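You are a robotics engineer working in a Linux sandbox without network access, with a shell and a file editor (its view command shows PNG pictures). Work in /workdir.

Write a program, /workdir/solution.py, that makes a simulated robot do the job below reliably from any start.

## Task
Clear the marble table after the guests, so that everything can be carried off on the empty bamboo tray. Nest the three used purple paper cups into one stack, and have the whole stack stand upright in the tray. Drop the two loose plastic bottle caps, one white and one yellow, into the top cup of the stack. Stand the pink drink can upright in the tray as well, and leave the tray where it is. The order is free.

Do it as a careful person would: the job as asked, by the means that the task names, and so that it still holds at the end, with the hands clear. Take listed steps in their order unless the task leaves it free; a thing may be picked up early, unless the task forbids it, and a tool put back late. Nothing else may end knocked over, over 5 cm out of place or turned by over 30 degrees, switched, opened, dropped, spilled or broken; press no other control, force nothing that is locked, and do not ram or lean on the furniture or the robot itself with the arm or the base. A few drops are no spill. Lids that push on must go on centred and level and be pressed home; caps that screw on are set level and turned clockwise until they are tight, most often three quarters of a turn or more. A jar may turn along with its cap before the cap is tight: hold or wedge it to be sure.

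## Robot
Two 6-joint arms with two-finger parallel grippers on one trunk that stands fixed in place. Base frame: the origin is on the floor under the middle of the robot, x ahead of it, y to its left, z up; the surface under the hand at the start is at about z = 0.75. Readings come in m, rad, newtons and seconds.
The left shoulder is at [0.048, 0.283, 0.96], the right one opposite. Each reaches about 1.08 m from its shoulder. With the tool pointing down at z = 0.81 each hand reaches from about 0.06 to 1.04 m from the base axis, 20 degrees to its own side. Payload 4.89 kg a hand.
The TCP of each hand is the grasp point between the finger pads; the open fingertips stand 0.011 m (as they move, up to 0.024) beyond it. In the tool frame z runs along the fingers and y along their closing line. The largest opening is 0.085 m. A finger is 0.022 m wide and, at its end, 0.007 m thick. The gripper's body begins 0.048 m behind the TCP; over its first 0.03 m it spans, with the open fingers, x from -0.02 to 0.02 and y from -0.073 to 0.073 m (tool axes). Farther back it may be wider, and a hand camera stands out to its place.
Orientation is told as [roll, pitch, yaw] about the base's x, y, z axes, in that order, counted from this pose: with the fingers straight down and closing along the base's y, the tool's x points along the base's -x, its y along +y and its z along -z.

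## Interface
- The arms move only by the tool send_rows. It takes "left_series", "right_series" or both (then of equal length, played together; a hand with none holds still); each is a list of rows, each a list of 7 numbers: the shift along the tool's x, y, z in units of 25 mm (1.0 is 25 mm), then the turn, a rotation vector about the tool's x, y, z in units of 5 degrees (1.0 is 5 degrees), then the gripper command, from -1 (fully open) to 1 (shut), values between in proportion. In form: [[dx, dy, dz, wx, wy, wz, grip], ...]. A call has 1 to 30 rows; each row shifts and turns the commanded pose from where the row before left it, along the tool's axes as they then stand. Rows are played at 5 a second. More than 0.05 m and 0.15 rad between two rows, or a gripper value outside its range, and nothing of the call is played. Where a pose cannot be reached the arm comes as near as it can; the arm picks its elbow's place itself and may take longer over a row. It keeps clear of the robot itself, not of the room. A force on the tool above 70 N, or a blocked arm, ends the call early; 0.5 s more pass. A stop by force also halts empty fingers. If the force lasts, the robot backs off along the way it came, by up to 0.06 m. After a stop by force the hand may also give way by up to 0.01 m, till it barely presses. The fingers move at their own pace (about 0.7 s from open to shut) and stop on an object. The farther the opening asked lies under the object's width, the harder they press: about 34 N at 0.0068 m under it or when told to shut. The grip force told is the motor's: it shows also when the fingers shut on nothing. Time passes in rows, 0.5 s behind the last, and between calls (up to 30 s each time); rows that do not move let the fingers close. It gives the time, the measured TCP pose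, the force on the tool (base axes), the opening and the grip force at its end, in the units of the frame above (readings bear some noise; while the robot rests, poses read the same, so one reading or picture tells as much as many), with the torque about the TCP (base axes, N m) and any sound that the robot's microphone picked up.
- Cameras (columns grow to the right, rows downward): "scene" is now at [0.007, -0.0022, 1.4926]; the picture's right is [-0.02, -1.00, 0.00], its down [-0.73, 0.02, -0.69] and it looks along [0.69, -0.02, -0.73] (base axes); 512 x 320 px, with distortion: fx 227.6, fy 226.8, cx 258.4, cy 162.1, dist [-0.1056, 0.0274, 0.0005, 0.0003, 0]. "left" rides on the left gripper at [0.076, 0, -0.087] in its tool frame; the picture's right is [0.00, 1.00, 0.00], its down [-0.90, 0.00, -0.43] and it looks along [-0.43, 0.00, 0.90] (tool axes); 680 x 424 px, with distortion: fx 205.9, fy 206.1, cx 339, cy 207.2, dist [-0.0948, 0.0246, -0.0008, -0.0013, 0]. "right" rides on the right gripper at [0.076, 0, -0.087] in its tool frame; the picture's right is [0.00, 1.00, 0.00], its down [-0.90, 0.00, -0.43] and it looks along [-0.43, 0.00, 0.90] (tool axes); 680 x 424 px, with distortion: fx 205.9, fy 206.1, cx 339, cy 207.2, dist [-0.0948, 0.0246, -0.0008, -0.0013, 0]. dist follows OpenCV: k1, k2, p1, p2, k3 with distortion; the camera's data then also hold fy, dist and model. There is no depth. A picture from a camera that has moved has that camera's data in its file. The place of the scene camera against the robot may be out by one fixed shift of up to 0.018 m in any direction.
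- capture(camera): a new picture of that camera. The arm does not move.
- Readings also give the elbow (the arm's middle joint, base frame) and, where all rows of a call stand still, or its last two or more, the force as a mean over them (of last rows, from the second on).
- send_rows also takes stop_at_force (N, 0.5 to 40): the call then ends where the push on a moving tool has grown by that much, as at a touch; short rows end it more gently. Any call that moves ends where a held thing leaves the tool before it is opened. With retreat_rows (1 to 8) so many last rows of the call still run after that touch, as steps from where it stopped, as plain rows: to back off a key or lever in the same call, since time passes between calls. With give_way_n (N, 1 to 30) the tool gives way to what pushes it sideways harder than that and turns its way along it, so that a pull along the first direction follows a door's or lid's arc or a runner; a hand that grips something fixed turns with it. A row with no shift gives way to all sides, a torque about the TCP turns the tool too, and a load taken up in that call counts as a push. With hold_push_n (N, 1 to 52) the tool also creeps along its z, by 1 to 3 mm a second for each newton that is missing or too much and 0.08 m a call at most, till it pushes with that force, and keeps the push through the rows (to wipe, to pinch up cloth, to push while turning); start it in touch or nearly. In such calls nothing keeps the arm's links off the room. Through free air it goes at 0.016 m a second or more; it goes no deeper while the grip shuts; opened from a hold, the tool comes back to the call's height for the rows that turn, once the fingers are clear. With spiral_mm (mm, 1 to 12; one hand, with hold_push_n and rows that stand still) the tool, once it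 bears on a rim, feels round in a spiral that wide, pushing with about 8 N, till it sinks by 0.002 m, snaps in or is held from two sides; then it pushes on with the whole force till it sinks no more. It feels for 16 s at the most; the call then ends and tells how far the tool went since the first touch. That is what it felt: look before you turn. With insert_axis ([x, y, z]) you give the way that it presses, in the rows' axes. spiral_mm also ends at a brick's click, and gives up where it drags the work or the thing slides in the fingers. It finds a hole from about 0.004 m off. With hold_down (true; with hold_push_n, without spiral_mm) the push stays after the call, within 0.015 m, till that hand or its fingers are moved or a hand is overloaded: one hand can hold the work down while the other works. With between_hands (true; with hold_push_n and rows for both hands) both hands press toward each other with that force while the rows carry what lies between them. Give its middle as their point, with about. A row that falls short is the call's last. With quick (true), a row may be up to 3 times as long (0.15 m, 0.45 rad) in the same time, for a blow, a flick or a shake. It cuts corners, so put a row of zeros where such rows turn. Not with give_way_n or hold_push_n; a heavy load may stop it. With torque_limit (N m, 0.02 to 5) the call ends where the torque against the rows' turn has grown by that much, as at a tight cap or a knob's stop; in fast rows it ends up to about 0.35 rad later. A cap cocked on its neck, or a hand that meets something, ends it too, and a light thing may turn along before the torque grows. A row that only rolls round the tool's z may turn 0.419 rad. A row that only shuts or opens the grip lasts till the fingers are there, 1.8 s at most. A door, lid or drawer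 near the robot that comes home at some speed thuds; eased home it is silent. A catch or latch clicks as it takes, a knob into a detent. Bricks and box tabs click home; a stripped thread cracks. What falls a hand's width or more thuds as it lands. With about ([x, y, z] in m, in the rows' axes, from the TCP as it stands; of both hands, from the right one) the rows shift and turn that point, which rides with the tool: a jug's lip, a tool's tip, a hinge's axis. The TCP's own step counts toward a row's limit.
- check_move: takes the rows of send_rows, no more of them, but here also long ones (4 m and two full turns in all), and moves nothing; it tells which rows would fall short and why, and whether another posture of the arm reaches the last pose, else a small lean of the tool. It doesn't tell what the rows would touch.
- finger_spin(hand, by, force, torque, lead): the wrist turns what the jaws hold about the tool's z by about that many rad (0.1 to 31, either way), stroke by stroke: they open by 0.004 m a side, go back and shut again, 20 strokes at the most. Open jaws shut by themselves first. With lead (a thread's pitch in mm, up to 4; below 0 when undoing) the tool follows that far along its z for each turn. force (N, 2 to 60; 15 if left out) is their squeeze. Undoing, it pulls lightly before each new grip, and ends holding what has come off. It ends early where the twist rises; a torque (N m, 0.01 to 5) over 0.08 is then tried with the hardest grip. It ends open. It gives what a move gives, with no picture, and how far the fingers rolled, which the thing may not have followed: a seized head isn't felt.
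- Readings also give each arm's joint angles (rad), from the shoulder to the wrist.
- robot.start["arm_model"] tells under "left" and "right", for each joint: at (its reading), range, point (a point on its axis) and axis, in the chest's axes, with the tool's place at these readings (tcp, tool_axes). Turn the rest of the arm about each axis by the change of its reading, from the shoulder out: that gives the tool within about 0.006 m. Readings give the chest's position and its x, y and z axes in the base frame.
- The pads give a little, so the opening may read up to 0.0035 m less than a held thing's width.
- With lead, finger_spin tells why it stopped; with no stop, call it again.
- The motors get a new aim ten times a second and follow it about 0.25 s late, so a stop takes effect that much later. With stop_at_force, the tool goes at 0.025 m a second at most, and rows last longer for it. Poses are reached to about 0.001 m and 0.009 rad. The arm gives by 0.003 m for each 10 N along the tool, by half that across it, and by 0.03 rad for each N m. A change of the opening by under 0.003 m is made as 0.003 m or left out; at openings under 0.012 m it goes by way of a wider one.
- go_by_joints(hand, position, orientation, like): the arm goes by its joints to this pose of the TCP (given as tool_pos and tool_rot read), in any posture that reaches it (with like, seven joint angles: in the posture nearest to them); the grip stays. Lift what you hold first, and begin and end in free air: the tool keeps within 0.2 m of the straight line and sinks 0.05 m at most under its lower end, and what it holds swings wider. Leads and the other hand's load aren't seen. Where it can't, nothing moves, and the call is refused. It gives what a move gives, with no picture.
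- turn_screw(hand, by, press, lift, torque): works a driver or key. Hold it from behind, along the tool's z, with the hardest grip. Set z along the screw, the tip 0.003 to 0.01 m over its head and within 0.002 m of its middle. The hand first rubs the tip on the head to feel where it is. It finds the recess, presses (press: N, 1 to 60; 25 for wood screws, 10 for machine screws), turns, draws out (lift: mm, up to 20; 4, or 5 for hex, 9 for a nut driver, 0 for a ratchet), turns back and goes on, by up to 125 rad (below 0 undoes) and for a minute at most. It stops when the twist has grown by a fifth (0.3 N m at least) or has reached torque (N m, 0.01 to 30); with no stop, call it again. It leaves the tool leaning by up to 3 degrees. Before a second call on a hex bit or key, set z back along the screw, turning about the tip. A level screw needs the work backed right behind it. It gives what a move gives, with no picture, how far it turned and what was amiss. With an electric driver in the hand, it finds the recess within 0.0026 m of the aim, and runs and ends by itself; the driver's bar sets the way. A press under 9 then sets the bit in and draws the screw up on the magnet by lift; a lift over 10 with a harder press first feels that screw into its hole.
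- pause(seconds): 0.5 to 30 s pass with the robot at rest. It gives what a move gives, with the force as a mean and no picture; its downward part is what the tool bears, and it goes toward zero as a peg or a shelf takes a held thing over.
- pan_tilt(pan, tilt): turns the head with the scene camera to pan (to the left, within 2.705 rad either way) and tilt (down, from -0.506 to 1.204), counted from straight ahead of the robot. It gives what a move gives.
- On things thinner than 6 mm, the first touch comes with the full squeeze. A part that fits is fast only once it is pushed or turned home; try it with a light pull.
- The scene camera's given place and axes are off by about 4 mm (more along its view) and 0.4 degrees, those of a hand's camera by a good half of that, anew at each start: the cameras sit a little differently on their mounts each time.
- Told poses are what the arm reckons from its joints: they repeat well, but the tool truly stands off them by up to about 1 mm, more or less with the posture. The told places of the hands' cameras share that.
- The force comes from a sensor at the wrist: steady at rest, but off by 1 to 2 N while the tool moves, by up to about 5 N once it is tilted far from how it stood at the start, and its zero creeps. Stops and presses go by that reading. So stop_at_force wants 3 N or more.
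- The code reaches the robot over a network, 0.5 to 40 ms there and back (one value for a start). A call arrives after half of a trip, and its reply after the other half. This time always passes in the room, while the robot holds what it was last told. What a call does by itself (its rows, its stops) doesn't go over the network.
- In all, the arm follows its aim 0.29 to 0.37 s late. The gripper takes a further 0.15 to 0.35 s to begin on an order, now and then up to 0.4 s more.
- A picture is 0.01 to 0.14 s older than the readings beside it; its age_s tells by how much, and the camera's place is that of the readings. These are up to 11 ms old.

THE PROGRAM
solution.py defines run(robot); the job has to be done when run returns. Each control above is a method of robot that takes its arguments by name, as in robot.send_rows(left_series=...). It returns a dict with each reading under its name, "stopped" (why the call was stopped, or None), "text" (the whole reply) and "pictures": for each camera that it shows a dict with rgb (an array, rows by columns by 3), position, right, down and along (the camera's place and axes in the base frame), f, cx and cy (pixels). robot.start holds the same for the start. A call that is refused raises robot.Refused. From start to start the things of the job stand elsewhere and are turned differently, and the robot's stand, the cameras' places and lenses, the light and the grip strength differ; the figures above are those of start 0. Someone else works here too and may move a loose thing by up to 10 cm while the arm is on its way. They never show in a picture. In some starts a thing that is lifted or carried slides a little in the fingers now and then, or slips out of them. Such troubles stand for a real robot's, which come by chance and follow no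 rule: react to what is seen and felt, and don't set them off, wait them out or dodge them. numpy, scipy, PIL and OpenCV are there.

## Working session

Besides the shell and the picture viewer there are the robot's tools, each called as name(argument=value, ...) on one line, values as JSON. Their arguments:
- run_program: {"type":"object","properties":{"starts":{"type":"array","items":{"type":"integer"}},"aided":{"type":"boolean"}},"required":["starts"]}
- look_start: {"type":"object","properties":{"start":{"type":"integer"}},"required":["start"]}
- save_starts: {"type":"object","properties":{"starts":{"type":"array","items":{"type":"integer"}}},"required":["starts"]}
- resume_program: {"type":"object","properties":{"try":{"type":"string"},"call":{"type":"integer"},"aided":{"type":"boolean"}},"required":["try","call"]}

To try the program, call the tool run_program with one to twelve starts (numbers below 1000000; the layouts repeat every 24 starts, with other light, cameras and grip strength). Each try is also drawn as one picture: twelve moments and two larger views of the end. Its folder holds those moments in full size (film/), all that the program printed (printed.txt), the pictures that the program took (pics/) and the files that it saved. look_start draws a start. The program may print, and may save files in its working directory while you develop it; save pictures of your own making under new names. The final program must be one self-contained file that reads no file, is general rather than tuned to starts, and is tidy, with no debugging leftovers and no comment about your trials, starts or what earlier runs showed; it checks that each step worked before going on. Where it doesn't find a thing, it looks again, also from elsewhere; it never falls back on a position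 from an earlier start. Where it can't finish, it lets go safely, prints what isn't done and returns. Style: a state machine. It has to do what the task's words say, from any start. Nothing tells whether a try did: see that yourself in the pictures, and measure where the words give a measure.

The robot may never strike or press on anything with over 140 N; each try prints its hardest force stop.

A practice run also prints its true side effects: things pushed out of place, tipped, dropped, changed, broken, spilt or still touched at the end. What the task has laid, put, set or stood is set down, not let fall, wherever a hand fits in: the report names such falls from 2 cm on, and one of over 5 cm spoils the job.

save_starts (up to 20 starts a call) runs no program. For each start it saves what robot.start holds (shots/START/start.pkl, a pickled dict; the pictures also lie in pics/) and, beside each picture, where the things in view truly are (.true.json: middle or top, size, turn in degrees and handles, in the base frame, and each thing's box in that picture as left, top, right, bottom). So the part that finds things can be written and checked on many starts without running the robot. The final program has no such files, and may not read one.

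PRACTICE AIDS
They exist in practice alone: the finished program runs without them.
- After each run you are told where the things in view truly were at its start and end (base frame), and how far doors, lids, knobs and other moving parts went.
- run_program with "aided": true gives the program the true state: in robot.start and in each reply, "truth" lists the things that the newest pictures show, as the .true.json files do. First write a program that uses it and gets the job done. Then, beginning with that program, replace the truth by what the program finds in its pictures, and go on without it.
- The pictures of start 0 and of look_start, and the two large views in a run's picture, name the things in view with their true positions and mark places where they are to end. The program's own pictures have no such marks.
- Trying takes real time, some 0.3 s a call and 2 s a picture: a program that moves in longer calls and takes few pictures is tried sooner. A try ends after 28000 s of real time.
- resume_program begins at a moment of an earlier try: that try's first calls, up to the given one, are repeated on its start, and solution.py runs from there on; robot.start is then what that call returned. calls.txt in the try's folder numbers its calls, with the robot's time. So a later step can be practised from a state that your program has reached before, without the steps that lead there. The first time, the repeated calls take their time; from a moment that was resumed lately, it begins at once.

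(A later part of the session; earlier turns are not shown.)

```bash
cd /workdir && cat src/55_finding.py
```

```text
# --------------------------------------------------------------------------- finding things

TABLE_GRID = np.moveaxis(np.mgrid[0.25:1.25:0.01, -0.6:0.75:0.01, TABLE_Z:1][..., 0], 0, -1)
CAP_COLOURS = ("white", "yellow")
SURE = 0.45

# Colours as log(red / green), log(blue / green) and a tolerance.
TINTS = {"cup": (0.38, 0.40, 0.16), "can": (0.40, 0.08, 0.11), "tray": (0.20, -0.68, 0.18),
         "white": (0.05, -0.12, 0.18), "yellow": (0.20, -1.55, 0.45)}


@dataclass
class World:
    things: list
    tray: Tray

    def all(self, kind):
        return [thing for thing in self.things if thing.kind == kind]

    @property
    def obstacles(self):
        return [*self.things, self.tray]


def tinted(logs, sort):
    red, blue, tolerance = TINTS[sort]
    off = logs[..., [0, 2]] - logs[..., 1:2] - (red, blue)
    return np.exp(-dot(off, off) / (2 * tolerance ** 2))


def cap_likeness(view, centres, colour, surround=0.031):
    """How clearly the view shows a plain disc of a cap's size and colour round each centre, from 0 to 1."""
    pixels = view.project(centres[..., None, :] + np.r_[ring(0, UP, 0.009, 4), ring(0, UP, surround, 8)])
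    logs = np.log(lookup(view.rgb, pixels) + 3)
    marks = logs @ ((0, 0, 1) if colour == "white" else (0, 1, -1))
    contrast = marks[..., :4].min(-1) - np.sort(marks[..., 4:], -1)[..., 5]
    return np.clip(contrast / 0.3 - 0.5, 0, 1) * tinted(logs[..., :4, :].mean(-2), colour) * view.shows(pixels[..., 0, :])


def likely_places(views, sort, count):
    """The places on the table where most views show the colour of a sort of thing."""
    votes = np.zeros(TABLE_GRID.shape[:2])
    if sort in CAP_COLOURS:
        votes += sum(cap_likeness(view, TABLE_GRID + CAP_HEIGHT * UP, sort) for view in views)
        least = 1.1 if sort == "white" else 0.6
    else:
        for view, level in itertools.product(views, (0.005, 0.025) if sort == "tray" else (0.02, 0.05, 0.09)):
            pixels = view.project(TABLE_GRID + level * UP)
            votes += tinted(np.log(lookup(view.rgb, pixels) + 3), sort) * view.shows(pixels)
        votes, least = cv2.GaussianBlur(votes, (0, 0), 5.0 if sort == "tray" else 1.7), 0.3
    peaks = (votes == cv2.dilate(votes, np.ones((7, 7)))) & (votes > least)
    return TABLE_GRID[peaks][np.argsort(-votes[peaks])[:count]]


def resting(thing, tray):
    """The thing at the height of what it rests on."""
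    floor = TRAY_FLOOR if tray.inside(thing.middle) > 0 else TABLE_Z
    height = 0 if thing.upright else thing.radius(0) * np.hypot(*thing.axis[:2])
    return replace(thing, foot=np.r_[thing.foot[:2], floor + height])


def postures(sort, place, lying):
    """The ways in which a sort of thing may stand or lie at a place."""
    if sort in CAP_COLOURS:
        return [Thing("cap", place, colour=sort)]
    things = [Thing(sort, place, extra=extra) for extra in NEST_PITCH * np.arange(3 if sort == "cup" else 1)]
    if not lying:
        return things
    axis = unit(np.array([CUP_HEIGHT, 0, things[0].radius(CUP_HEIGHT) - things[0].radius(0)]))
    return [replace(thing, foot=place - 0.055 * heading, axis=heading)
            for thing in things for heading in turn(UP, SPINS) @ axis]


def overlap(a, b):
    """Whether two things would take up the same room."""
    return min(a.distance(b.balls()[:, :3]).min(), b.distance(a.balls()[:, :3]).min(), a.distance(b.middle)) < -0.004


def find_tray(views, known, slack):
    """The tray where it was seen last if it is still there, else wherever it is; None if it is not seen."""
    blockers = known.things if known else ()
    trays = [settle(known.tray, views, blockers)] if known else []
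    if not trays or support(trays[0], views, blockers, slack) < 0.7:
        for place in likely_places(views, "tray", 2):
            turned = scan([Tray(place[:2], yaw) for yaw in SPINS / 2], views, lattice(0.08, 0.01), 0.008)
            trays += [settle(tray, views, blockers, (0.015, 0.008, 0.004, 0.004)) for tray in turned[:4]]
    supports = [support(tray, views, blockers, slack) for tray in trays]
    return trays[np.argmax(supports)] if max(supports, default=0) > SURE else None


def guesses_for(sort, lying, views, tray, known, found):
    """Fitted things at the likely places and where such things were seen last."""
    places = list(likely_places(views, sort, 6 if sort == "cup" else 4))
    places += [thing.middle for thing in known if thing.kind == sort
               and all(np.linalg.norm((thing.middle - place)[:2]) > 0.02 for place in places)]
    reach, step, width = (0.01, 0.005, 0.003) if sort in CAP_COLOURS else (0.045, 0.0075, 0.005) if lying else (0.03, 0.005, 0.003)
    guesses = []
    for place in places:
        if all(thing.distance(place + 0.03 * UP) > 0 for thing in found):
            models = scan([resting(model, tray) for model in postures(sort, place, lying)], views, lattice(reach, step), width)
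            guesses += [settle(resting(model, tray), views, found) for model in models[:2 + lying]]
    return guesses


def find_things(views, tray, wanted, known, slack):
    """The things of the wanted sorts that the views clearly show, and the sorts that are still missing."""
    found, missing = [], list(wanted)
    for lying in (False, True):
        sorts = sorted(set(missing) - set(CAP_COLOURS if lying else ()))
        guesses = [guess for sort in sorts for guess in guesses_for(sort, lying, views, tray, known, found)]
        while True:
            guesses = [guess for guess in guesses if guess.sort in missing and not any(overlap(guess, thing) for thing in found)]
            supports = [support(guess, views, found, slack) - 0.25 * (guess.kind == "cap") for guess in guesses]
            if max(supports, default=0) < SURE:
                break
            best = guesses[np.argmax(supports)]
            found.append(best)
            for _ in range(min(best.count, missing.count(best.sort))):
                missing.remove(best.sort)
    return [settle(thing, views, others(found, thing), (0.004, 0.003)) for thing in found], missing


def track(model, views, blockers, reach):
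    """A known thing where it is now, at most `reach` from where it was; None if it is not seen."""
    shifts = lattice(reach, 0.006)
    if isinstance(model, Thing):
        for blocker in blockers:
            shifts = shifts[blocker.distance(model.middle + shifts) > 0.01]
    starts = [model] + scan([model] if len(shifts) else [], views, shifts, 0.004)
    guesses = [settle(start, views, blockers) for start in starts]
    supports = [support(guess, views, blockers) for guess in guesses]
    return guesses[np.argmax(supports)] if max(supports) > SURE else None


def cap_inside(view, stack, colour):
    """Whether a view down into a stack shows a cap of that colour on its bottom."""
    centres = stack.foot + (stack.extra + 0.03) * stack.axis + lattice(0.01, 0.0025)
    return cap_likeness(view, centres, colour, surround=0.025).max() > 0.3


class Eyes:
    """The three cameras, each with its colour balance and the correction of its mount."""

    def __init__(self, robot, hands):
        self.robot, self.hands = robot, hands
        self.mounts = {name: np.zeros(6) for name in (*HANDS, "scene")}
        self.gains = {}

    def look(self, name):
        view = make_view(name, self.robot.capture(camera=name)["pictures"][name], self.mounts[name])
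        for hand in self.hands:
            if hand.name == name:
                view.hide_gripper(hand.pose, hand.gap)
            else:
                view.hide_balls(hand.balls)
        if name not in self.gains:
            pixels = view.project(np.array([0.7, 0.12, TABLE_Z]) + lattice(0.2, 0.01))
            marble = np.median(lookup(view.rgb, pixels)[view.shows(pixels)], axis=0)
            self.gains[name] = np.float32(MARBLE_GREY / np.maximum(marble, 5))
        view.rgb *= self.gains[name]
        return view

    def look_round(self):
        return [self.look(name) for name in self.mounts]

    def calibrate(self, views, world):
        """Correct the mounts so that all views agree on where the things stand."""
        models = world.obstacles
        blockers = [others(world.things, model) for model in models]

        def adjust(names, mount_spread, place_spread, reaches):
            chosen = [view for view in views if view.name in names]

            def build(values):
                mounts = dict(zip(names, values[:6 * len(names)].reshape(-1, 6)))
                places = values[6 * len(names):].reshape(-1, 3) if place_spread else np.zeros((len(models), 3))
                return list(itertools.product([nudged(model, *place) for model, place in zip(models, places)],
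                                              [replace(view, mount=mounts[view.name]) for view in chosen]))

            spread = np.r_[np.tile(np.repeat(mount_spread, 3), len(names)), np.tile(place_spread, len(models))]
            pairs = build(fit(build, spread, reaches, lambda index: blockers[index // len(chosen)]))
            self.mounts.update({view.name: view.mount for _, view in pairs})
            return [model for model, _ in pairs[::len(chosen)]]

        models = adjust(HANDS, (0.002, 0.003), (0.01, 0.01, 0.05), (0.008, 0.005, 0.003, 0.003))
        adjust(("scene",), (0.012, 0.008), (), (0.025, 0.015, 0.008, 0.005, 0.003))
```

```bash
cd /workdir && cat src/60_job.py
```

```text
# --------------------------------------------------------------------------- the job

INVENTORY = ("cup", "cup", "cup", "can", *CAP_COLOURS)
CAMERA_AT = np.array([0.076, 0.0, -0.087])
CLEAR_SIGHT = unit(np.array([-0.25, 0.0, 1.0]))
MOST_SETBACKS = 14
MOST_MOVES = 30
MOST_ROUTES = 12


def looking_at(target, heading, pitch, distance):
    """The tool pose that has a target in the hand camera's view, well clear of the fingers."""
    axes = tool_axes(heading, pitch)
    return pose(target - axes @ (distance * CLEAR_SIGHT + CAMERA_AT), axes)


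def differ(a, b):
    """Whether two poses of a thing are further apart than the cameras may err."""
    return np.linalg.norm(a.foot - b.foot) > 0.006 or np.linalg.norm(a.axis - b.axis) > 0.06


@dataclass(eq=False)
class Move:
    """One thing on its way. `goals_for` gives its goals for a grip, in the world as last seen."""
    thing: Thing
    goals_for: object
    hand: Hand
    grip: Grip
    spin: float
    origin: Thing = None
    frame: np.ndarray = None
    goal: Goal = None
    route: list = None
    routes: int = 0
    returning: bool = False

    @property
    def height(self):
        """How far the thing still is above its goal."""
        return self.frame[2, 3] - self.goal.thing.foot[2]

    @property
    def load(self):
        """The thing where the hand has it."""
        return replace(self.thing, foot=self.frame[:3, 3], axis=self.frame[:3, 2])


class Job:
    """A state machine. Each state is a method that returns the next one."""

    def __init__(self, robot):
        self.robot = robot
        self.readings = dict(robot.start)
        self.hands = [Hand(robot, name, self.readings) for name in HANDS]
        self.eyes = Eyes(robot, self.hands)
        self.random = np.random.default_rng(0)
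        self.world = None
        self.move = None
        self.missing = list(INVENTORY)
        self.caps_inside = set()
        self.table_places = []
        self.setbacks = 0
        self.moves = 0

    def run(self):
        state = self.begin
        while state:
            try:
                state = state()
            except (Setback, self.robot.Refused) as setback:
                print(f"Setback: {setback}")
                self.setbacks += 1
                state = self.recover if self.setbacks <= MOST_SETBACKS + 3 else self.report

    # ---- going about

    @property
    def obstacles(self):
        return self.world.obstacles if self.world else []

    def luck(self, count):
        return self.random.normal(0, 0.001 * min(self.setbacks, 5), count)

    def travel(self, hand, goal, flipped=False):
        if hand.flipped != flipped:
            place = (0.66, -hand.arm.side * 0.32, 1.2)
            stations = {False: pose(place, tool_axes(0, 0.3)), True: pose(place, tool_axes(0, 1.3) @ turn(UP, np.pi))}
            self.travel(hand, stations[hand.flipped], hand.flipped)
            hand.go_by_joints(stations[flipped], flipped)
        if max(separation(hand.aim, goal)) > 0.002:
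            hand.move(*free_route(hand, goal, self.obstacles), speed=0.22)

    def visit(self, hand, goal, flipped=False):
        """Take one hand somewhere while the other one waits aside and watches the table."""
        for other in others(self.hands, hand):
            self.travel(other, pose((0.42, -other.arm.side * 0.52, 1.24), tool_axes(other.arm.side * 1.0, 0.45)))
        self.travel(hand, goal, flipped)

    def overview(self):
        """Bring both hands up high over their own sides, and look with all cameras."""
        for hand in sorted(self.hands, key=lambda hand: -hand.arm.side * hand.aim[1, 3]):
            hand.opening = FULL_GAP
            self.travel(hand, pose((0.52, -hand.arm.side * 0.25, 1.22), tool_axes(hand.arm.side * 0.25, 0.15)))
        return self.eyes.look_round()

    def look_from(self, choices):
        """A view from the first (hand, pose) that has room, or None."""
        for hand, goal in choices:
            if margin(hand.arm, goal, False, FULL_GAP, self.obstacles) > 0.01:
                self.visit(hand, goal)
                return self.eyes.look(hand.name)
        return None

    def look_at(self, target, distance, pitches):
        hands = sorted(self.hands, key=lambda hand: np.linalg.norm(hand.aim[:3, 3] - target))
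        return self.look_from((hand, looking_at(target, hand.arm.bearing(target), pitch, distance))
                              for pitch in pitches for hand in hands)

    # ---- seeing

    def take_stock(self, views, slack=0.004):
        tray = find_tray(views, self.world, slack)
        if tray is None:
            self.missing = ["tray"]
            return
        things, missing = find_things(views, tray, INVENTORY, self.world.things if self.world else [], slack)
        self.world = World(things, tray)
        self.caps_inside &= set(missing)
        self.missing = [sort for sort in missing if sort not in self.caps_inside]

    def search(self, views, slack=0.004):
        """Take stock, and add views from elsewhere while something is missing."""
        self.take_stock(views, slack)
        for place in ((0.95, 0.1), (0.5, -0.25), (0.5, 0.3), (0.75, -0.2), (0.75, 0.35)):
            if not self.missing:
                break
            view = self.look_at(np.r_[place, TABLE_Z], 0.5, (0.0, 0.3))
            if view:
                views.append(view)
                self.take_stock(views, slack)

    def look_inside(self, stack, colours):
        for distance in (0.2, 0.25):
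            for hand in sorted(self.hands, key=lambda hand: np.linalg.norm(hand.aim[:3, 3] - stack.top)):
                axes = [tool_axes(hand.arm.bearing(stack.top), pitch) for pitch in (0.0, 0.2)]
                view = self.look_from((hand, pose(stack.top + distance * UP - tool @ CAMERA_AT, tool)) for tool in axes)
                if view:
                    seen = track(stack, [view], [], 0.012) or stack
                    self.caps_inside |= {colour for colour in colours if cap_inside(view, seen, colour)}
                    self.missing = [sort for sort in self.missing if sort not in self.caps_inside]
                    return

    # ---- states

    def begin(self):
        """Find everything, and calibrate the cameras on it with the hands turned both ways."""
        self.readings.update(self.robot.pan_tilt(pan=0.05, tilt=0.8))
        *views, scene = self.overview()
        self.search(views, slack=0.008)
        if not self.world or not self.world.things:
            return self.report
        centre = np.mean([thing.foot for thing in self.world.things], axis=0)
        for hand, heading in itertools.product(self.hands, (-1.0, 1.0)):
            target = centre + (0.05, -hand.arm.side * 0.08, 0)
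            views.append(self.look_from((hand, looking_at(target, heading, 0.0, far)) for far in (0.45, 0.55)))
        views = [view for view in views if view]
        self.take_stock(views, slack=0.008)
        self.eyes.calibrate(views + [scene], self.world)
        self.table_places = [thing.middle for thing in self.world.things]
        return self.survey

    def survey(self):
        self.move = None
        self.search(self.overview())
        unseen = [sort for sort in self.missing if sort in CAP_COLOURS]
        if unseen and self.stack:
            self.look_inside(self.stack, unseen)
        return self.choose

    @property
    def stack(self):
        """The standing cup or nest that takes the others."""
        standing = [cup for cup in self.world.all("cup") if cup.upright]
        return max(standing, key=lambda cup: cup.count - abs(cup.foot[1]), default=None)

    def in_tray(self, thing):
        return thing.upright and self.world.tray.inside(thing.foot) > thing.radius(0) - 0.004

    def errands(self):
        """What is still to be moved and its goals, the most pressing first."""
        world, stack = self.world, self.stack

        def to_table(thing):
            return thing, lambda grip: table_goals(thing, [thing.middle] + self.table_places, world.tray, self.obstacles)

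        def to_tray(thing):
            def goals_for(grip):
                goals = tray_goals(thing, world.tray, self.obstacles)
                if stack and thing is not stack and not self.in_tray(stack):
                    return leave_room(goals, self.hands, stack, world.tray, self.obstacles)
                return goals
            return thing, goals_for

        for cup in world.all("cup"):
            if not cup.upright:
                yield to_table(cup)
        if stack:
            for cup in sorted(others(world.all("cup"), stack), key=lambda cup: np.linalg.norm(cup.foot - stack.foot)):
                if cup.upright and cup.count == 1:
                    yield cup, lambda grip: nest_goals(stack, grip)
            for cap in sorted(world.all("cap"), key=lambda cap: cap.colour):
                yield cap, lambda grip: drop_goals(stack)
        for thing in world.all("can") + [stack] * bool(stack):
            if not self.in_tray(thing):
                yield to_tray(thing)

    def choose(self):
        if self.setbacks > MOST_SETBACKS or self.moves >= MOST_MOVES or "tray" in self.missing:
            return self.finish
        for thing, goals_for in self.errands():
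            pick = plan_pick(self.hands, thing, goals_for, self.obstacles, self.luck)
            if pick:
                self.move = Move(thing, goals_for, *pick)
                self.moves += 1
                return self.approach
        return self.finish

    def approach(self):
        """Come up to the thing in two steps, looking again before each."""
        move, hand = self.move, self.move.hand
        hand.opening = move.grip.opening
        self.visit(hand, shifted(frames(move.thing, move.spin) @ move.grip.clear, 0.08 * UP), move.grip.flipped)
        for place, speed in ((move.grip.clear, 0.12), (move.grip.hold, 0.06)):
            seen = track(move.thing, [self.eyes.look(hand.name)], others(self.world.things, move.thing), 0.03)
            if seen is None or np.linalg.norm(seen.middle - move.thing.middle) > 0.015:
                raise Setback(f"the {move.thing.kind} is not where it was")
            move.thing.foot, move.thing.axis = seen.foot, seen.axis
            move.frame = frames(move.thing, move.spin)
            hand.move(move.frame @ place, speed=speed)
        return self.grasp

    def grasp(self):
        move, hand = self.move, self.move.hand
        hand.set_gap(max(move.grip.width - 0.012, 0))
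        if not hand.holding or abs(hand.gap - move.grip.width) > 0.005:
            raise Setback(f"the fingers did not close on the {move.thing.kind}")
        move.origin = replace(move.thing)
        self.bring(shifted(move.frame, 0.025 * UP), speed=0.06)
        return self.check_hold

    def bring(self, leg, speed, feeling=False):
        """Carry the thing through some frames, or feel the way to one; returns whether it touched."""
        move, hand = self.move, self.move.hand
        try:
            touched = hand.feel(leg @ move.grip.hold, speed) if feeling else hand.move(leg @ move.grip.hold, speed=speed)
        finally:
            move.frame = hand.aim @ np.linalg.inv(move.grip.hold)
        if not hand.holding:
            raise Setback(f"the {move.thing.kind} slipped out of the fingers")
        return touched

    def measure_hold(self):
        """Look how the thing sits in the fingers; returns whether that has changed."""
        move, hand = self.move, self.move.hand
        if move.thing.kind == "cap":
            return False
        load, views = move.load, [self.eyes.look(hand.name)]
        seen, certainty = settle_held(load, views, hand.pose, hand.gap, widely=False)
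        if certainty < 0.58 or differ(seen, load):
            views.append(self.eyes.look("scene"))
            fits = [settle_held(load, views, hand.pose, hand.gap, widely) for widely in (False, True)]
            seen, certainty = max(fits, key=lambda found: found[1])
        if certainty < 0.38:
            raise Setback(f"it cannot be seen how the {move.thing.kind} sits in the fingers")
        if not differ(seen, load):
            return False
        move.frame = pose(seen.foot, shortest_turn(load.axis, seen.axis) @ move.frame[:3, :3])
        move.grip = replace(move.grip, hold=np.linalg.inv(move.frame) @ hand.aim)
        return True

    def check_hold(self):
        move = self.move
        if self.measure_hold():
            move.route = None
            if move.thing.kind == "cup" and move.grip.bite < 0.008 and not move.returning:
                raise Setback("the cup has slid to the fingertips")
        if move.route is None:
            return self.lay_route
        return self.check_goal if len(move.route) <= 1 else self.carry

    def lay_route(self):
        move = self.move
        found = plan_release(move.hand.arm, move.grip, move.load, move.frame, move.goals_for(move.grip),
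                             others(self.obstacles, move.thing))
        move.routes += 1
        if not found or move.routes > MOST_ROUTES:
            raise Setback(f"there is no way to set the {move.thing.kind} down")
        move.goal, legs = found
        move.route = [part for leg in legs for part in np.array_split(leg, 1 + len(leg) // 11)]
        return self.carry if move.route else self.check_goal

    def carry(self):
        self.bring(self.move.route.pop(0), speed=0.12)
        return self.check_hold

    def check_goal(self):
        """See that what the thing goes into, and what stands near it, are still in their places."""
        move, world = self.move, self.world
        views = self.eyes.look_round()
        standing = others(world.things, move.thing)
        near = [thing for thing in standing if np.linalg.norm((thing.middle - move.goal.thing.foot)[:2]) < 0.2]
        if world.tray.inside(move.goal.thing.foot) > 0:
            near.append(world.tray)
        changed = False
        for model in near:
            seen = track(model, views, others(standing, model) + [move.load], 0.11)
            if seen is None and model is move.goal.into:
                raise Setback("the cup to be filled is not where it was")
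            if seen and np.linalg.norm(seen.middle - model.middle) > 0.005:
                vars(model).update(vars(seen))
                changed = True
        return self.lay_route if changed else self.carry if move.route else self.lower

    def lower(self):
        """Feel the way down; a cup stops on the way, with its foot just inside the stack."""
        move, into = self.move, self.move.goal.into
        if move.thing.kind == "cap":
            self.bring(shifted(move.frame, -move.height * UP), speed=0.08)
            return self.let_go
        entering = move.height > 0.1
        step = 0.06 if entering else move.height + (0 if into else 0.003)
        touched = self.bring(shifted(move.frame, -step * UP), 0.025 if into else 0.012, feeling=True)
        if into and move.height < 0.03:
            return self.let_go
        changed = self.measure_hold()
        if move.height < 0.006 and move.frame[2, 2] > 0.98:
            return self.let_go
        if not touched and not changed:
            return self.lower
        self.bring(shifted(move.frame, (move.goal.hover - move.height) * UP), speed=0.06)
        if not changed:
            raise Setback(f"the {move.thing.kind} met something on its way down")
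        move.route = None
        return self.check_hold

    def let_go(self):
        move, hand = self.move, self.move.hand
        hand.set_gap(move.grip.opening)
        if move.goal.into:
            self.world.things.remove(move.thing)
            move.goal.into.extra += NEST_PITCH * (move.thing.kind == "cup")
        else:
            vars(move.thing).update(vars(move.goal.thing))
        hand.move(hand.aim @ pose(move.grip.back), speed=0.1)
        if move.goal.into and move.thing.kind == "cap":
            self.look_inside(move.goal.into, [move.thing.colour])
        return self.survey

    def recover(self):
        """Put back what is still held, or free the fingers, then look at everything again."""
        move = self.move
        if not self.world:
            return self.begin
        if not move or move.frame is None:
            return self.survey
        hand = move.hand
        if move.origin and hand.holding:
            if not move.returning:
                places = [move.origin.foot if move.origin.upright else move.origin.middle] + self.table_places
                move.goals_for = lambda grip: table_goals(move.thing, places, self.world.tray, self.obstacles)
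                move.returning, move.route, move.routes = True, None, 0
                return self.check_hold
            hand.feel(shifted(hand.aim, (TABLE_Z - 0.003 - move.load.balls()[:, 2].min()) * UP), speed=0.025)
        self.move = None
        hand.set_gap(move.grip.opening)
        if np.linalg.norm(hand.aim[:3, 3] - (move.frame @ move.grip.clear)[:3, 3]) > 0.005:
            hand.move(hand.aim @ pose(move.grip.back), speed=0.08)
        return self.survey

    def finish(self):
        self.overview()
        return self.report

    def report(self):
        undone = [f"not found: {sort}" for sort in self.missing]
        if self.world:
            cups = self.world.all("cup")
            undone += ["the cups are not in one stack"] * (len(cups) > 1)
            undone += [f"the {cap.colour} cap is not in the top cup" for cap in self.world.all("cap")]
            undone += [f"a {thing.kind} does not stand in the tray" for thing in cups + self.world.all("can")
                       if not self.in_tray(thing)]
        print("Not done: " + "; ".join(undone) if undone else "Done.")


def run(robot):
    Job(robot).run()
```

```bash
cd /workdir && cat dev/trace.py dev/lib.py dev/vis.py dev/ed.py dev/ev.sh dev/data.py dev/t_held.py dev/t_h3.py dev/t_find.py; ls runs
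```

```text
# ---- dev tracing
import json, builtins, time, traceback
_LOG=[]
def print(*a):
    with open('out.txt','a') as f: builtins.print(*a,file=f)
def _r(v,n=3): return np.round(v,n).tolist()
def _d(t): return None if t is None else ('tray',_r(t.centre),round(float(np.degrees(t.yaw)))) if isinstance(t,Tray) else (t.sort+('x%d'%t.count if t.count>1 else ''),_r(t.middle-t.extra/2*t.axis),round(float(np.degrees(np.arccos(min(t.axis[2],1))))))
_STATE=['']
class _Robot:
    def __init__(s,r): s.r=r; s.start=r.start; s.Refused=r.Refused; s.rd=dict(r.start); s.truth=[]; s.n=0
    def __getattr__(s,name):
        def call(**k):
            s.n+=1
            out=getattr(s.r,name)(**k)
            if name=='capture':
                c=k['camera']; rd=s.rd; s.truth=out.get('truth',[])
                _LOG.append(dict(cam=c,tag=_STATE[0],truth=s.truth,t=rd['t'],n=s.n,pos=[float(x) for x in out['pictures'][c]['position']],gap=rd.get(c+'_finger_gap'),tp=rd.get(c+'_tool_pos'),tr=rd.get(c+'_tool_rot'),
                    hands={h:[rd[h+'_tool_pos'],rd[h+'_tool_rot'],rd[h+'_finger_gap'],rd[h+'_joint angles']] for h in HANDS}))
                json.dump(_LOG,open('log.json','w'),default=lambda a:a.tolist())
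            else:
                s.rd.update(out)
                if out.get('stopped') and 'as was asked' not in out['stopped']: print('    STOP',s.n,name,out['stopped'][:110])
            return out
        return call
def _err(robot,t):
    names={'cup':'used paper cup','cap':'lid','can':'drink can'}
    if t is None or isinstance(t,Tray): return ''
    c=[x for x in robot.truth if x['name']==names[t.kind] and 'centre' in x]
    if not c: return ''
    mid=t.middle-t.extra/2*t.axis; b=min(c,key=lambda x:np.linalg.norm(x['centre']-mid))
    return 'err%s/%s'%(_r((mid-b['centre'])*1000,0),b['tilt'])
def _wrap(name):
    f=getattr(Job,name)
    def g(self):
        _STATE[0]=name; t0=time.process_time()
        nxt=f(self); m=self.move; info=''
        if name in('begin','survey') and self.world: info=' '.join(str(_d(t))+_err(self.robot,t) for t in self.obstacles)+' missing %s in %s'%(self.missing,self.caps_inside)
        if name=='begin': info+=' mounts %s'%{k:_r(v*1000,1) for k,v in self.eyes.mounts.items()}
        if name=='choose' and m: info='%s %s spin %d flipped %s cost %.3f'%(_d(m.thing),m.hand.name,np.degrees(m.spin),m.grip.flipped,m.grip.cost)
        if name=='approach': info='%s %s'%(_d(m.thing),_err(self.robot,m.thing))
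        if name in('grasp','check_hold','lower'): info='%s gap %.4f bite %.3f %s'%(_d(m.load),m.hand.gap,m.grip.bite,_err(self.robot,m.load))+(' CHANGED' if name=='check_hold' and m.route is None and m.goal else '')
        if name=='lay_route': info='goal %s room %.3f legs %d'%(_d(m.goal.thing),m.goal.room,len(m.route))
        if name=='check_goal': info='%s -> %s'%(_d(m.goal.into or self.world.tray),nxt.__name__)
        if name=='let_go': info='in %s'%self.caps_inside
        if name!='carry': print('%6.1f #%d %s (%.1fs) %s'%(self.readings['t'],self.robot.n,name,time.process_time()-t0,info))
        return nxt
    g.__name__=name
    setattr(Job,name,g)
for _n in 'begin survey choose approach grasp check_hold lay_route carry check_goal lower let_go recover finish'.split(): _wrap(_n)
_sh=settle_held
def settle_held(thing,views,tool,gap,widely):
    r=_sh(thing,views,tool,gap,widely)
    if r[1]<0.55 or len(views)>1: print('      held',len(views),widely,'%.2f'%r[1],_d(r[0]))
    return r
def run(robot):
    try: Job(_Robot(robot)).run()
    except Exception: print('CRASH',traceback.format_exc()); builtins.print('CRASH'); raise
    builtins.print([l.strip() for l in open('out.txt') if l.startswith(('Setback','Done','Not done'))])
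import glob,pickle,json,sys,os
def load(pattern='src/*.py'):
    src=''.join(open(f).read() for f in sorted(glob.glob('/workdir/'+pattern)))
    open('/tmp/sol_mod.py','w').write(src); sys.path.insert(0,'/tmp')
    import sol_mod; return sol_mod
def start(s): return pickle.load(open(f'/workdir/shots/{s}/start.pkl','rb'))
def truth(s):
    T={}
    for c in ['scene','left','right']:
        for t in json.load(open(f'/workdir/shots/{s}/pics/000_{c}.true.json'))['things']:
            T[(t['name'],tuple(t.get('centre',t.get('top'))))]=t
    return list(T.values())
import numpy as np, cv2
def run_pics(d):
    """yield (path, picture dict, log entry)"""
    log=json.load(open(d+'/log.json'))
    fs=[f for f in sorted(glob.glob(d+'/pics/*.png'),key=lambda f:int(os.path.basename(f).split('_')[0])) if not os.path.basename(f).startswith('000')]
    i=0
    for e in log:
        while i<len(fs):
            f=fs[i]; i+=1
            j=json.load(open(f[:-4]+'.json'))
            if f.endswith(e['cam']+'.png') and np.allclose(j['position'],e['pos'],atol=2e-4):
                yield f,j,e; break
def picture(f,j=None):
    j=dict(j or json.load(open(f[:-4]+'.json'))); j['rgb']=cv2.imread(f)[:,:,::-1].copy()
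    for k in ('position','right','down','along','dist'): j[k]=np.array(j[k],float)
    return j
def proj(p,X):
    q=(X-p['position'])@np.array([p['right'],p['down'],p['along']]).T
    x,y=q[...,0]/q[...,2],q[...,1]/q[...,2]; r=x*x+y*y; k1,k2,p1,p2,_=p['dist']; g=1+k1*r+k2*r*r
    return np.stack([p['f']*(x*g+2*p1*x*y+p2*(r+2*x*x))+p['cx'],p['fy']*(y*g+p1*(r+2*y*y)+2*p2*x*y)+p['cy']],-1)
from lib import *
S=load()
from dataclasses import replace
def truth_models(truth):
    """models from a truth list (upright things only exact)"""
    out=[]; cups=[]
    for t in truth:
        if t['name']=='bamboo tray' and 'top' in t: out.append(S.Tray(np.array(t['top'][:2]),np.radians(t['yaw'])))
        if 'centre' not in t or t['name'] not in ('used paper cup','lid','drink can'): continue
        k={'used paper cup':'cup','lid':'cap','drink can':'can'}[t['name']]
        th=S.Thing(k,np.array(t['centre'],float)); th.foot[2]-=th.height/2-0.0005; th.tilt=t['tilt']
        if k=='cap': th.colour='white' if th.foot[1]<-0.12 else 'yellow'
        (cups if k=='cup' else out).append(th)
    st=[]
    for c in sorted(cups,key=lambda c:c.foot[2]):
        for s in st:
            if np.linalg.norm(s.foot[:2]-c.foot[:2])<0.02 and c.foot[2]-s.foot[2]<0.04: s.extra=c.foot[2]-s.foot[2]; break
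        else: st.append(c)
    return st+out
def tool_of(e): return S.pose(e['tp'],S.Rotation.from_euler('xyz',e['tr']).as_matrix()@S.TOOL_DOWN)
def gains_of(view):
    g=np.array(list(S.itertools.product(np.arange(0.5,0.9,0.02),np.arange(-0.1,0.36,0.02),[0.75])))
    px=view.project(g); return S.MARBLE_GREY/np.median(S.lookup(view.rgb,px)[view.shows(px)],0)
def mkview(f,j,e,mount=None,gains=None):
    v=S.make_view(e['cam'],picture(f,j),np.zeros(6) if mount is None else mount); v.rgb*=np.float32(1 if gains is None else gains)
    if e['cam']!='scene': v.hide_gripper(tool_of(e),e['gap'])
    return v
def draw(view,models,scale=2,reach=0.003,box=None,mask=True):
    im=np.clip(view.rgb,0,255).astype(np.uint8).copy()
    if mask: im[cv2.Canny(view.hidden,50,100)>0]=(0,120,255)
    im=cv2.resize(im,None,fx=scale,fy=scale,interpolation=cv2.INTER_CUBIC)
    for m in models:
        bl=[o for o in models if o is not m and isinstance(o,S.Thing)]
        E=S.Edges(m,view,reach,bl); px=view.project(S.outline_of(m,view.eye).points[E.shown])
        for p,s in zip(px,E.strength*(1-E.miss**2)):
            cv2.circle(im,tuple(np.round(((p+0.5)*scale-0.5)*16).astype(int)),20,(int(255*(1-s)),int(255*s),0),-1,cv2.LINE_AA,4)
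    return im[:,:,::-1]
def crop(view,models,m,size=340,rad=None,reach=0.003):
    c=m.middle if isinstance(m,S.Thing) else np.array([*m.centre,0.76])
    o=S.outline_of(m,view.eye); px=np.clip(view.project(o.points),0,np.array(view.rgb.shape[1::-1])); lo,hi=px.min(0),px.max(0); u=(lo+hi)/2; r=max(hi-lo)/2*1.15+6
    sc=min(size/(2*r),8); im=draw(view,models,sc,reach)
    return cv2.resize(cv2.getRectSubPix(np.ascontiguousarray(im),(int(2*r*sc),int(2*r*sc)),tuple((u+0.5)*sc)),(size,size))
def sheet(ims,n,path='/workdir/v/a.png'):
    ims=list(ims)
    while len(ims)%n: ims.append(np.zeros_like(ims[0]))
    cv2.imwrite(path,np.vstack([np.hstack(ims[i:i+n]) for i in range(0,len(ims),n)]))
def calibrate_truth(L):
    """mounts from true positions"""
    mounts={}; gains={}
    first=[x for x in L[:12] if x[2]['tag'] in('calib','survey')]
    allm=truth_models({(t['name'],tuple(t.get('centre',t.get('top')))):t for x in first for t in x[2]['truth']}.values())
    for c in ('left','right','scene'):
        vs=[mkview(*x) for x in first if x[2]['cam']==c]
        gains[c]=np.median([gains_of(v) for v in vs],0)
        vs=[mkview(*x,gains=gains[c]) for x in first if x[2]['cam']==c]
        ms=[m for m in allm if isinstance(m,S.Thing) and m.kind!='can']
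        sp=[0.003]*3+[0.005]*3 if c!='scene' else [0.012]*3+[0.008]*3
        def build(x):
            vv=[replace(v,mount=x) for v in vs]; return [(m,v) for m in ms for v in vv]
        mounts[c]=S.fit(build,sp,(0.02 if c=='scene' else 0.008,0.008,0.005,0.003,0.003))
    return mounts,gains
class Ed:
    def __init__(s,f): s.f='/workdir/'+f; s.s=open(s.f).read()
    def swap(s,old,new):
        assert s.s.count(old)==1,(s.s.count(old),old); s.s=s.s.replace(old,new); return s
    def between(s,a,b,new):
        i=s.s.index(a); j=s.s.index(b,i+1) if b else len(s.s); s.s=s.s[:i]+new+s.s[j:]; return s
    def save(s): open(s.f,'w').write(s.s)
#!/bin/sh
# events of a batch
for d in /workdir/runs/$1_*; do echo "== $(basename $d)"; grep -E "STOP|Setback|CHANGED|CRASH|Not done|held 2|missing \['" $d/out.txt | sed -E "s/\('(cup|can|white|yellow|tray|cupx.)', .*missing/... missing/" | cut -c1-${2:-150}; done
from vis import *
def shot_set(s):
    st=start(s); ms=truth_models(truth(s)); views=[]
    for c in ('left','right','scene'):
        def mk(mount,gains):
            v=S.make_view(c,st['pictures'][c],mount); v.rgb*=np.float32(gains)
            if c!='scene': v.hide_gripper(S.pose(st[c+'_tool_pos'],S.Rotation.from_euler('xyz',st[c+'_tool_rot']).as_matrix()@S.TOOL_DOWN),st[c+'_finger_gap'])
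            return v
        g=gains_of(mk(np.zeros(6),np.ones(3))); v=mk(np.zeros(6),g)
        mm=[m for m in ms if isinstance(m,S.Thing)]
        sp=[0.003]*3+[0.005]*3 if c!='scene' else [0.012]*3+[0.008]*3
        mo=S.fit(lambda x:list(S.itertools.product(mm,[replace(v,mount=x)])),sp,(0.02 if c=='scene' else 0.008,0.008,0.005,0.003,0.003))
        views.append(replace(v,mount=mo))
    return 'shot%d'%s,views,ms
def run_sets(r):
    L=list(run_pics('/workdir/runs/'+r)); mounts,gains=calibrate_truth(L)
    sv=[x for x in L if x[2]['tag']=='survey']
    for i in range(0,len(sv)-2,3):
        xs=sv[i:i+3]; views=[mkview(*x,mounts[x[2]['cam']],gains[x[2]['cam']]) for x in xs]
        ms=truth_models({(t['name'],tuple(t.get('centre',t.get('top')))):t for x in xs for t in x[2]['truth']}.values())
        yield '%s:%d'%(r[4:],i//3),views,ms
def all_sets():
    f='/tmp/sets.pkl'
    if not os.path.exists(f):
        out=[shot_set(s) for s in range(40)]
        for r in sorted(glob.glob('/workdir/runs/007*')): out+=list(run_sets(os.path.basename(r)))
        pickle.dump([(n,[replace(v,rgb=v.rgb.astype(np.float16)) for v in vs],ms) for n,vs,ms in out],open(f,'wb'))
    return [(n,[replace(v,rgb=v.rgb.astype(np.float32)) for v in vs],ms) for n,vs,ms in pickle.load(open(f,'rb'))]
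from vis import *
import time
np.set_printoptions(precision=1,suppress=True,linewidth=170)
R={}; ims=[]
for r in sorted(glob.glob('/workdir/runs/007*')):
    L=list(run_pics(r)); mounts,gains=calibrate_truth(L); prev=None; rel=None
    for x in L:
        tag=x[2]['tag']; c=x[2]['cam']
        if not tag.startswith(('held','refind')): continue
        kind=tag.split('_')[1]; tool=tool_of(x[2])
        ms=[m for m in truth_models(x[2]['truth']) if getattr(m,'kind','')==kind]
        if not ms or kind=="cap": continue
        m=min(ms,key=lambda m:np.linalg.norm(m.middle-tool[:3,3]))
        if tag.startswith('refind'): base=m; rel=None; continue
        if rel is None: rel=base.moved(S.pose((0,0,0.025))).moved(np.linalg.inv(tool))
        exp=rel.moved(tool); v=mkview(*x,mounts[c],gains[c]); t0=time.process_time()
        got,sup=S.settle_held(exp,[v],tool,x[2]["gap"],False); dt=time.process_time()-t0
        # true centre of the (lowest) held one
        cs=[t for t in x[2]['truth'] if 'centre' in t and t['name']=={'cup':'used paper cup','cap':'lid','can':'drink can'}[kind]]
        mid=lambda th: th.foot+(th.height-th.extra)/2*th.axis
        t=min(cs,key=lambda t:np.linalg.norm(t['centre']-mid(exp)))
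        err=(mid(got)-t['centre'])*1000; tilt=np.degrees(np.arccos(got.axis[2])); slide=(t['centre']-mid(exp))*1000
        key=kind+str(exp.count); R.setdefault(key,[]).append((np.linalg.norm(err),abs(tilt-t['tilt']),sup,dt))
        if np.linalg.norm(err)>5 or abs(tilt-t['tilt'])>4 or np.linalg.norm(slide)>6: 
            print(r[-8:],os.path.basename(x[0]),key,'err',err,'tilt %.1f true %d'%(tilt,t['tilt']),'slide',slide,'sup %.2f'%sup)
            if np.linalg.norm(err)>5 or abs(tilt-t['tilt'])>4: ims.append(cv2.resize(draw(v,[got],1),(340,212),interpolation=cv2.INTER_AREA))
np.set_printoptions(precision=2)
for k,a in R.items(): print(k,len(a),np.percentile(np.array(a),[0,50,90,100],axis=0).T.tolist().__class__ and np.percentile(np.array(a),[0,50,90,100],axis=0).T.ravel())
if ims: sheet(ims[:16],4)
from vis import *
import time
np.set_printoptions(precision=3,suppress=True)
L=list(run_pics('/workdir/runs/009_start7')); D={os.path.basename(x[0])[:3]:x for x in L}
for x in L[:7]: x[2]['tag']='calib'
mounts,gains=calibrate_truth(L)
x=D['043']; tool=tool_of(x[2]); v=mkview(*x,mounts['right'],gains['right']); sc=mkview(*D['046'],mounts['scene'],gains['scene'])
exp=S.Thing('cup',np.array([0.683,-0.096,1.017-0.0775]))
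print([(t['centre'],t['tilt']) for t in x[2]['truth'] if t['name']=='used paper cup'])
for vs,w in (([v],False),([v,sc],False),([v],True),([v,sc],True)):
    t0=time.time(); g,s=S.settle_held(exp,vs,tool,0.0036,w); print(len(vs),w,g.middle,np.degrees(np.arccos(g.axis[2])),s,time.time()-t0)
from data import *
import time
from multiprocessing import Pool
np.set_printoptions(precision=1,suppress=True,linewidth=170)
def compare(found,tray,ms):
    out=[]; worst=0; n=0
    for m in ms:
        if isinstance(m,S.Tray):
            e=np.linalg.norm(m.centre-tray.centre)*1000; out.append('tray %.0f %.1fd'%(e,np.degrees(S.wrap(2*(m.yaw-tray.yaw))/2))); worst=max(worst,e); continue
        if m.kind=='cap' and m.foot[2]>0.757 or m.foot[2]<0.6: continue
        n+=1
        c=[f for f in found if f.kind==m.kind]
        b=min(c,key=lambda f:np.linalg.norm(f.middle-m.middle),default=None)
        if b is None: out.append(m.kind+' MISSING'); worst=99; continue
        e=np.linalg.norm((b.middle-m.middle)[:2])*1000; worst=max(worst,e,99*(b.count!=m.count))
        out.append('%s%s %.1f(%.2f)'%(m.kind,'x%d:%.0f'%(b.count,1000*(b.extra-m.extra)) if m.count>1 or b.count>1 else '',e,b.sup))
    return ('BAD ' if worst>5 or n!=len(found) else '')+' '.join(out)
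SETS=all_sets()
def one(i):
    name,views,ms=SETS[i]
    t0=time.process_time()
    tray=S.find_tray(views,None,0.004)
    found,missing=S.find_things(views,tray,['cup']*3+['can','white','yellow'],[],0.004)
    for f in found: f.sup=S.support(f,views,S.others(found,f))
    return '%s %.1fs %s %s n=%d'%(name,time.process_time()-t0,compare(found,tray,ms),missing,len(found)),[(f.sort,f.sup) for f in found]
if __name__=='__main__':
    sup={}
    with Pool(2) as p:
        for t,ss in p.map(one,range(len(SETS))):
            if 'BAD' in t: print(t)
            for k,v in ss: sup.setdefault(k,[]).append(v)
    print(len(SETS),{k:(len(v),np.sort(v)[:4].round(2).tolist()) for k,v in sup.items()})
003_start0
004_start0
005_start0
006_start1
006_start2
007_start10
007_start11
007_start19
007_start2
007_start3
007_start4
007_start5
007_start7
008_start3
009_start3
009_start7
010_start12
010_start13
010_start14
010_start15
010_start6
010_start7
010_start8
010_start9
```

```bash
cd /workdir && cut -c1-230 runs/010_start12/out.txt | head -90; ls runs/010_start12
```

```text
  31.2 #16 begin (7.0s) ('can', [0.62, 0.411, 0.808], 0)err[-4.0, -0.0, 0.0]/0 ('cup', [0.691, -0.133, 0.828], 0)err[-3.0, -2.0, 1.0]/0 ('cup', [0.63, 0.107, 0.828], 0)err[-2.0, 1.0, 1.0]/0 ('cup', [0.666, -0.322, 0.828], 0)err[-2
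  42.5 #21 survey (1.4s) ('cup', [0.667, -0.321, 0.828], 0)err[-1.0, -1.0, 1.0]/0 ('can', [0.624, 0.41, 0.808], 0)err[0.0, -1.0, 0.0]/0 ('cup', [0.694, -0.133, 0.828], 0)err[-0.0, -2.0, 1.0]/0 ('cup', [0.631, 0.104, 0.828], 0)err[
  42.5 #21 choose (0.0s) ('cup', [0.694, -0.133, 0.828], 0) right spin 0 flipped False cost 0.000
  53.5 #27 approach (0.2s) ('cup', [0.694, -0.131, 0.828], 0) err[-0.0, 0.0, 1.0]/0
  56.7 #29 grasp (0.0s) ('cup', [0.694, -0.131, 0.852], 0) gap 0.0053 bite 0.027 err[-0.0, 0.0, 25.0]/0
  56.7 #30 check_hold (0.3s) ('cup', [0.694, -0.131, 0.852], 0) gap 0.0053 bite 0.027 err[-0.0, -1.0, -1.0]/1
  56.7 #30 lay_route (0.0s) goal ('cup', [0.631, 0.104, 0.857], 0) room 0.030 legs 4
  58.3 #32 check_hold (0.3s) ('cup', [0.694, -0.131, 0.875], 0) gap 0.0053 bite 0.027 err[-0.0, -1.0, 0.0]/1
  60.8 #34 check_hold (0.3s) ('cup', [0.664, -0.017, 0.876], 0) gap 0.0053 bite 0.027 err[-0.0, -1.0, -1.0]/1
  63.4 #36 check_hold (0.3s) ('cup', [0.664, -0.017, 1.018], 0) gap 0.0053 bite 0.027 err[-0.0, -1.0, 1.0]/1
  63.4 #39 check_goal (0.4s) ('cup', [0.631, 0.104, 0.828], 0) -> carry
  66.5 #41 check_hold (0.3s) ('cup', [0.631, 0.104, 1.017], 0) gap 0.0053 bite 0.027 err[-1.0, -1.0, 0.0]/1
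  66.5 #44 check_goal (0.4s) ('cup', [0.631, 0.104, 0.828], 0) -> lower
  70.6 #46 lower (0.3s) ('cup', [0.631, 0.104, 0.958], 0) gap 0.0053 bite 0.027 err[-1.0, -1.0, 1.0]/1
  74.2 #48 lower (0.3s) ('cup', [0.631, 0.104, 0.898], 0) gap 0.0053 bite 0.027 err[-1.0, -2.0, 2.0]/1
  77.1 #49 lower (0.0s) ('cup', [0.631, 0.104, 0.857], 0) gap 0.0053 bite 0.027 err[-1.0, -2.0, 30.0]/0
  80.3 #51 let_go (0.0s) in set()
  86.2 #56 survey (1.1s) ('can', [0.624, 0.41, 0.808], 0)err[-0.0, -1.0, 0.0]/0 ('cup', [0.667, -0.321, 0.828], 0)err[-1.0, -1.0, 1.0]/0 ('cupx2', [0.631, 0.104, 0.827], 0)err[-1.0, -2.0, 0.0]/0 ('white', [0.512, -0.35, 0.758], 0)
  86.2 #56 choose (0.0s) ('cup', [0.667, -0.321, 0.828], 0) right spin 0 flipped False cost 0.000
  96.6 #62 approach (0.2s) ('cup', [0.668, -0.321, 0.828], 0) err[-0.0, -1.0, 1.0]/0
 100.0 #64 grasp (0.0s) ('cup', [0.668, -0.321, 0.852], 0) gap 0.0049 bite 0.027 err[-0.0, -1.0, 25.0]/0
 100.0 #65 check_hold (0.3s) ('cup', [0.668, -0.321, 0.852], 0) gap 0.0049 bite 0.027 err[-1.0, -2.0, -1.0]/0
 100.0 #65 lay_route (0.0s) goal ('cup', [0.631, 0.104, 0.871], 0) room 0.030 legs 5
 101.7 #67 check_hold (0.3s) ('cup', [0.668, -0.321, 0.875], 0) gap 0.0049 bite 0.027 err[-1.0, -2.0, 0.0]/0
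 104.5 #69 check_hold (0.3s) ('cup', [0.655, -0.171, 0.875], 0) gap 0.0049 bite 0.027 err[-0.0, -1.0, 0.0]/0
 107.3 #71 check_hold (0.3s) ('cup', [0.642, -0.021, 0.876], 0) gap 0.0049 bite 0.027 err[-1.0, -2.0, 1.0]/0
      held 2 False 0.52 ('cup', [0.642, -0.021, 1.031], 1)
      held 2 True 0.52 ('cup', [0.642, -0.021, 1.031], 1)
 110.1 #74 check_hold (1.6s) ('cup', [0.642, -0.021, 1.031], 0) gap 0.0049 bite 0.027 err[-1.0, -1.0, 1.0]/0
 110.1 #77 check_goal (0.3s) ('cupx2', [0.631, 0.104, 0.827], 0) -> carry
 114.5 #79 check_hold (0.3s) ('cup', [0.631, 0.104, 1.031], 0) gap 0.0049 bite 0.027 err[-1.0, -1.0, 1.0]/0
 114.5 #82 check_goal (0.4s) ('cupx2', [0.631, 0.104, 0.827], 0) -> lower
 118.5 #84 lower (0.4s) ('cup', [0.631, 0.104, 0.971], 0) gap 0.0049 bite 0.027 err[-1.0, -1.0, 1.0]/0
      held 1 False 0.52 ('cup', [0.632, 0.104, 0.911], 1)
      held 2 False 0.54 ('cup', [0.632, 0.104, 0.911], 1)
      held 2 True 0.61 ('cup', [0.683, 0.124, 0.979], 68)
 125.0 #88 lower (1.8s) ('cup', [0.683, 0.124, 0.982], 68) gap 0.0049 bite 0.006 err[50.0, 19.0, 73.0]/0
      held 2 False 0.61 ('cup', [0.684, 0.125, 0.967], 58)
      held 2 True 0.60 ('cup', [0.683, 0.123, 0.983], 68)
 125.0 #90 check_hold (1.9s) ('cup', [0.684, 0.125, 0.967], 58) gap 0.0049 bite 0.008 err[51.0, 20.0, 54.0]/0 CHANGED
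 125.0 #90 lay_route (0.0s) goal ('cup', [0.631, 0.104, 0.862], 0) room 0.030 legs 5
      held 2 False 0.50 ('cup', [0.695, 0.157, 0.97], 48)
      held 2 True 0.64 ('cup', [0.663, 0.18, 0.941], 22)
 129.4 #93 check_hold (1.7s) ('cup', [0.663, 0.18, 0.941], 22) gap 0.0049 bite 0.015 err[32.0, -3.0, -2.0]/22 CHANGED
 129.4 #93 lay_route (0.0s) goal ('cup', [0.631, 0.104, 0.862], 0) room 0.030 legs 4
      held 2 False 0.66 ('cup', [0.503, 0.209, 0.95], 10)
      held 2 True 0.66 ('cup', [0.502, 0.21, 0.943], 10)
 133.7 #96 check_hold (1.5s) ('cup', [0.503, 0.209, 0.95], 10) gap 0.0049 bite 0.020 err[27.0, 6.0, 2.0]/15 CHANGED
 133.7 #96 lay_route (0.0s) goal ('cup', [0.631, 0.104, 0.864], 0) room 0.030 legs 3
      held 2 False 0.56 ('cup', [0.53, 0.172, 0.944], 15)
      held 2 True 0.45 ('cup', [0.558, 0.189, 0.956], 13)
 137.8 #99 check_hold (1.4s) ('cup', [0.53, 0.172, 0.944], 15) gap 0.0049 bite 0.018 err[6.0, 3.0, -7.0]/18 CHANGED
 137.8 #99 lay_route (0.0s) goal ('cup', [0.631, 0.104, 0.862], 0) room 0.030 legs 3
 141.2 #101 check_hold (0.3s) ('cup', [0.517, 0.155, 0.947], 0) gap 0.0049 bite 0.018 err[8.0, 3.0, -4.0]/3
      held 1 False 0.42 ('cup', [0.519, 0.156, 1.034], 2)
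      held 2 False 0.54 ('cup', [0.518, 0.154, 1.035], 2)
      held 2 True 0.54 ('cup', [0.518, 0.154, 1.035], 2)
 143.4 #104 check_hold (1.5s) ('cup', [0.517, 0.155, 1.031], 0) gap 0.0049 bite 0.018 err[9.0, 3.0, -10.0]/3
Setback: the cup to be filled is not where it was
 143.4 #107 recover (0.0s) 
      held 1 False 0.43 ('cup', [0.519, 0.157, 1.034], 2)
      held 2 False 0.53 ('cup', [0.519, 0.154, 1.035], 2)
      held 2 True 0.53 ('cup', [0.519, 0.154, 1.035], 2)
 143.4 #109 check_hold (1.5s) ('cup', [0.517, 0.155, 1.031], 0) gap 0.0049 bite 0.018 err[8.0, 3.0, -10.0]/3 CHANGED
 143.4 #109 lay_route (0.0s) goal ('cup', [0.668, -0.321, 0.828], 0) room 0.030 legs 4
      held 1 False 0.53 ('cup', [0.573, 0.036, 1.065], 26)
      held 2 False 0.59 ('cup', [0.564, 0.009, 1.035], 1)
      held 2 True 0.59 ('cup', [0.564, 0.009, 1.035], 1)
 149.2 #112 check_hold (1.5s) ('cup', [0.564, 0.009, 1.031], 0) gap 0.0049 bite 0.018 err[10.0, -1.0, -10.0]/3
 153.2 #114 check_hold (0.3s) ('cup', [0.616, -0.156, 1.031], 0) gap 0.0049 bite 0.018 err[8.0, -6.0, -11.0]/3
 156.2 #116 check_hold (0.3s) ('cup', [0.668, -0.321, 1.031], 0) gap 0.0049 bite 0.018 err[4.0, -10.0, -11.0]/3
 156.2 #119 check_goal (0.1s) ('tray', [0.925, 0.195], 30) -> carry
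      held 2 False 0.82 ('cup', [0.67, -0.318, 0.858], 1)
      held 2 True 0.82 ('cup', [0.67, -0.318, 0.858], 1)
 159.4 #122 check_hold (1.5s) ('cup', [0.67, -0.318, 0.858], 1) gap 0.0049 bite 0.023 err[6.0, -7.0, -6.0]/3 CHANGED
 159.4 #122 lay_route (0.0s) goal ('cup', [0.668, -0.321, 0.828], 0) room 0.030 legs 3
 162.3 #124 check_hold (0.3s) ('cup', [0.67, -0.318, 0.875], 1) gap 0.0049 bite 0.023 err[6.0, -7.0, -6.0]/3
 163.5 #126 check_hold (0.3s) ('cup', [0.668, -0.321, 0.876], 0) gap 0.0049 bite 0.023 err[5.0, -8.0, -5.0]/3
 163.5 #129 check_goal (0.1s) ('tray', [0.925, 0.195], 30) -> carry
      held 2 False 0.84 ('cup', [0.667, -0.319, 0.854], 1)
      held 2 True 0.84 ('cup', [0.667, -0.319, 0.854], 1)
 165.3 #132 check_hold (1.5s) ('cup', [0.668, -0.321, 0.853], 0) gap 0.0049 bite 0.023 err[5.0, -8.0, -5.0]/3
 165.3 #135 check_goal (0.1s) ('tray', [0.925, 0.195], 30) -> lower
 170.2 #137 lower (0.3s) ('cup', [0.668, -0.321, 0.824], 0) gap 0.0049 bite 0.023 err[5.0, -8.0, -6.0]/3
 173.8 #139 let_go (0.0s) in set()
 217.7 #159 survey (7.3s) ('cup', [0.659, -0.31, 0.828], 0)err[-0.0, -1.0, 1.0]/0 ('can', [0.624, 0.41, 0.808], 0)err[-0.0, -1.0, 0.0]/0 ('white', [0.513, -0.351, 0.758], 0)err[-1.0, -1.0, 0.0]/0 ('yellow', [0.534, 0.088, 0.758], 
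 217.7 #159 choose (0.0s) ('white', [0.513, -0.351, 0.758], 0) right spin 0 flipped False cost 0.000
 230.0 #165 approach (0.1s) ('white', [0.513, -0.35, 0.758], 0) err[-1.0, -0.0, 0.0]/0
 233.2 #167 grasp (0.0s) ('white', [0.513, -0.35, 0.782], 0) gap 0.0403 bite 0.153 err[-1.0, -0.0, 25.0]/0
 233.2 #167 check_hold (0.0s) ('white', [0.513, -0.35, 0.782], 0) gap 0.0403 bite 0.153 err[-1.0, -0.0, 25.0]/0
calls.txt
film
film.png
log.json
out.txt
pics
printed.txt
solution.py
```

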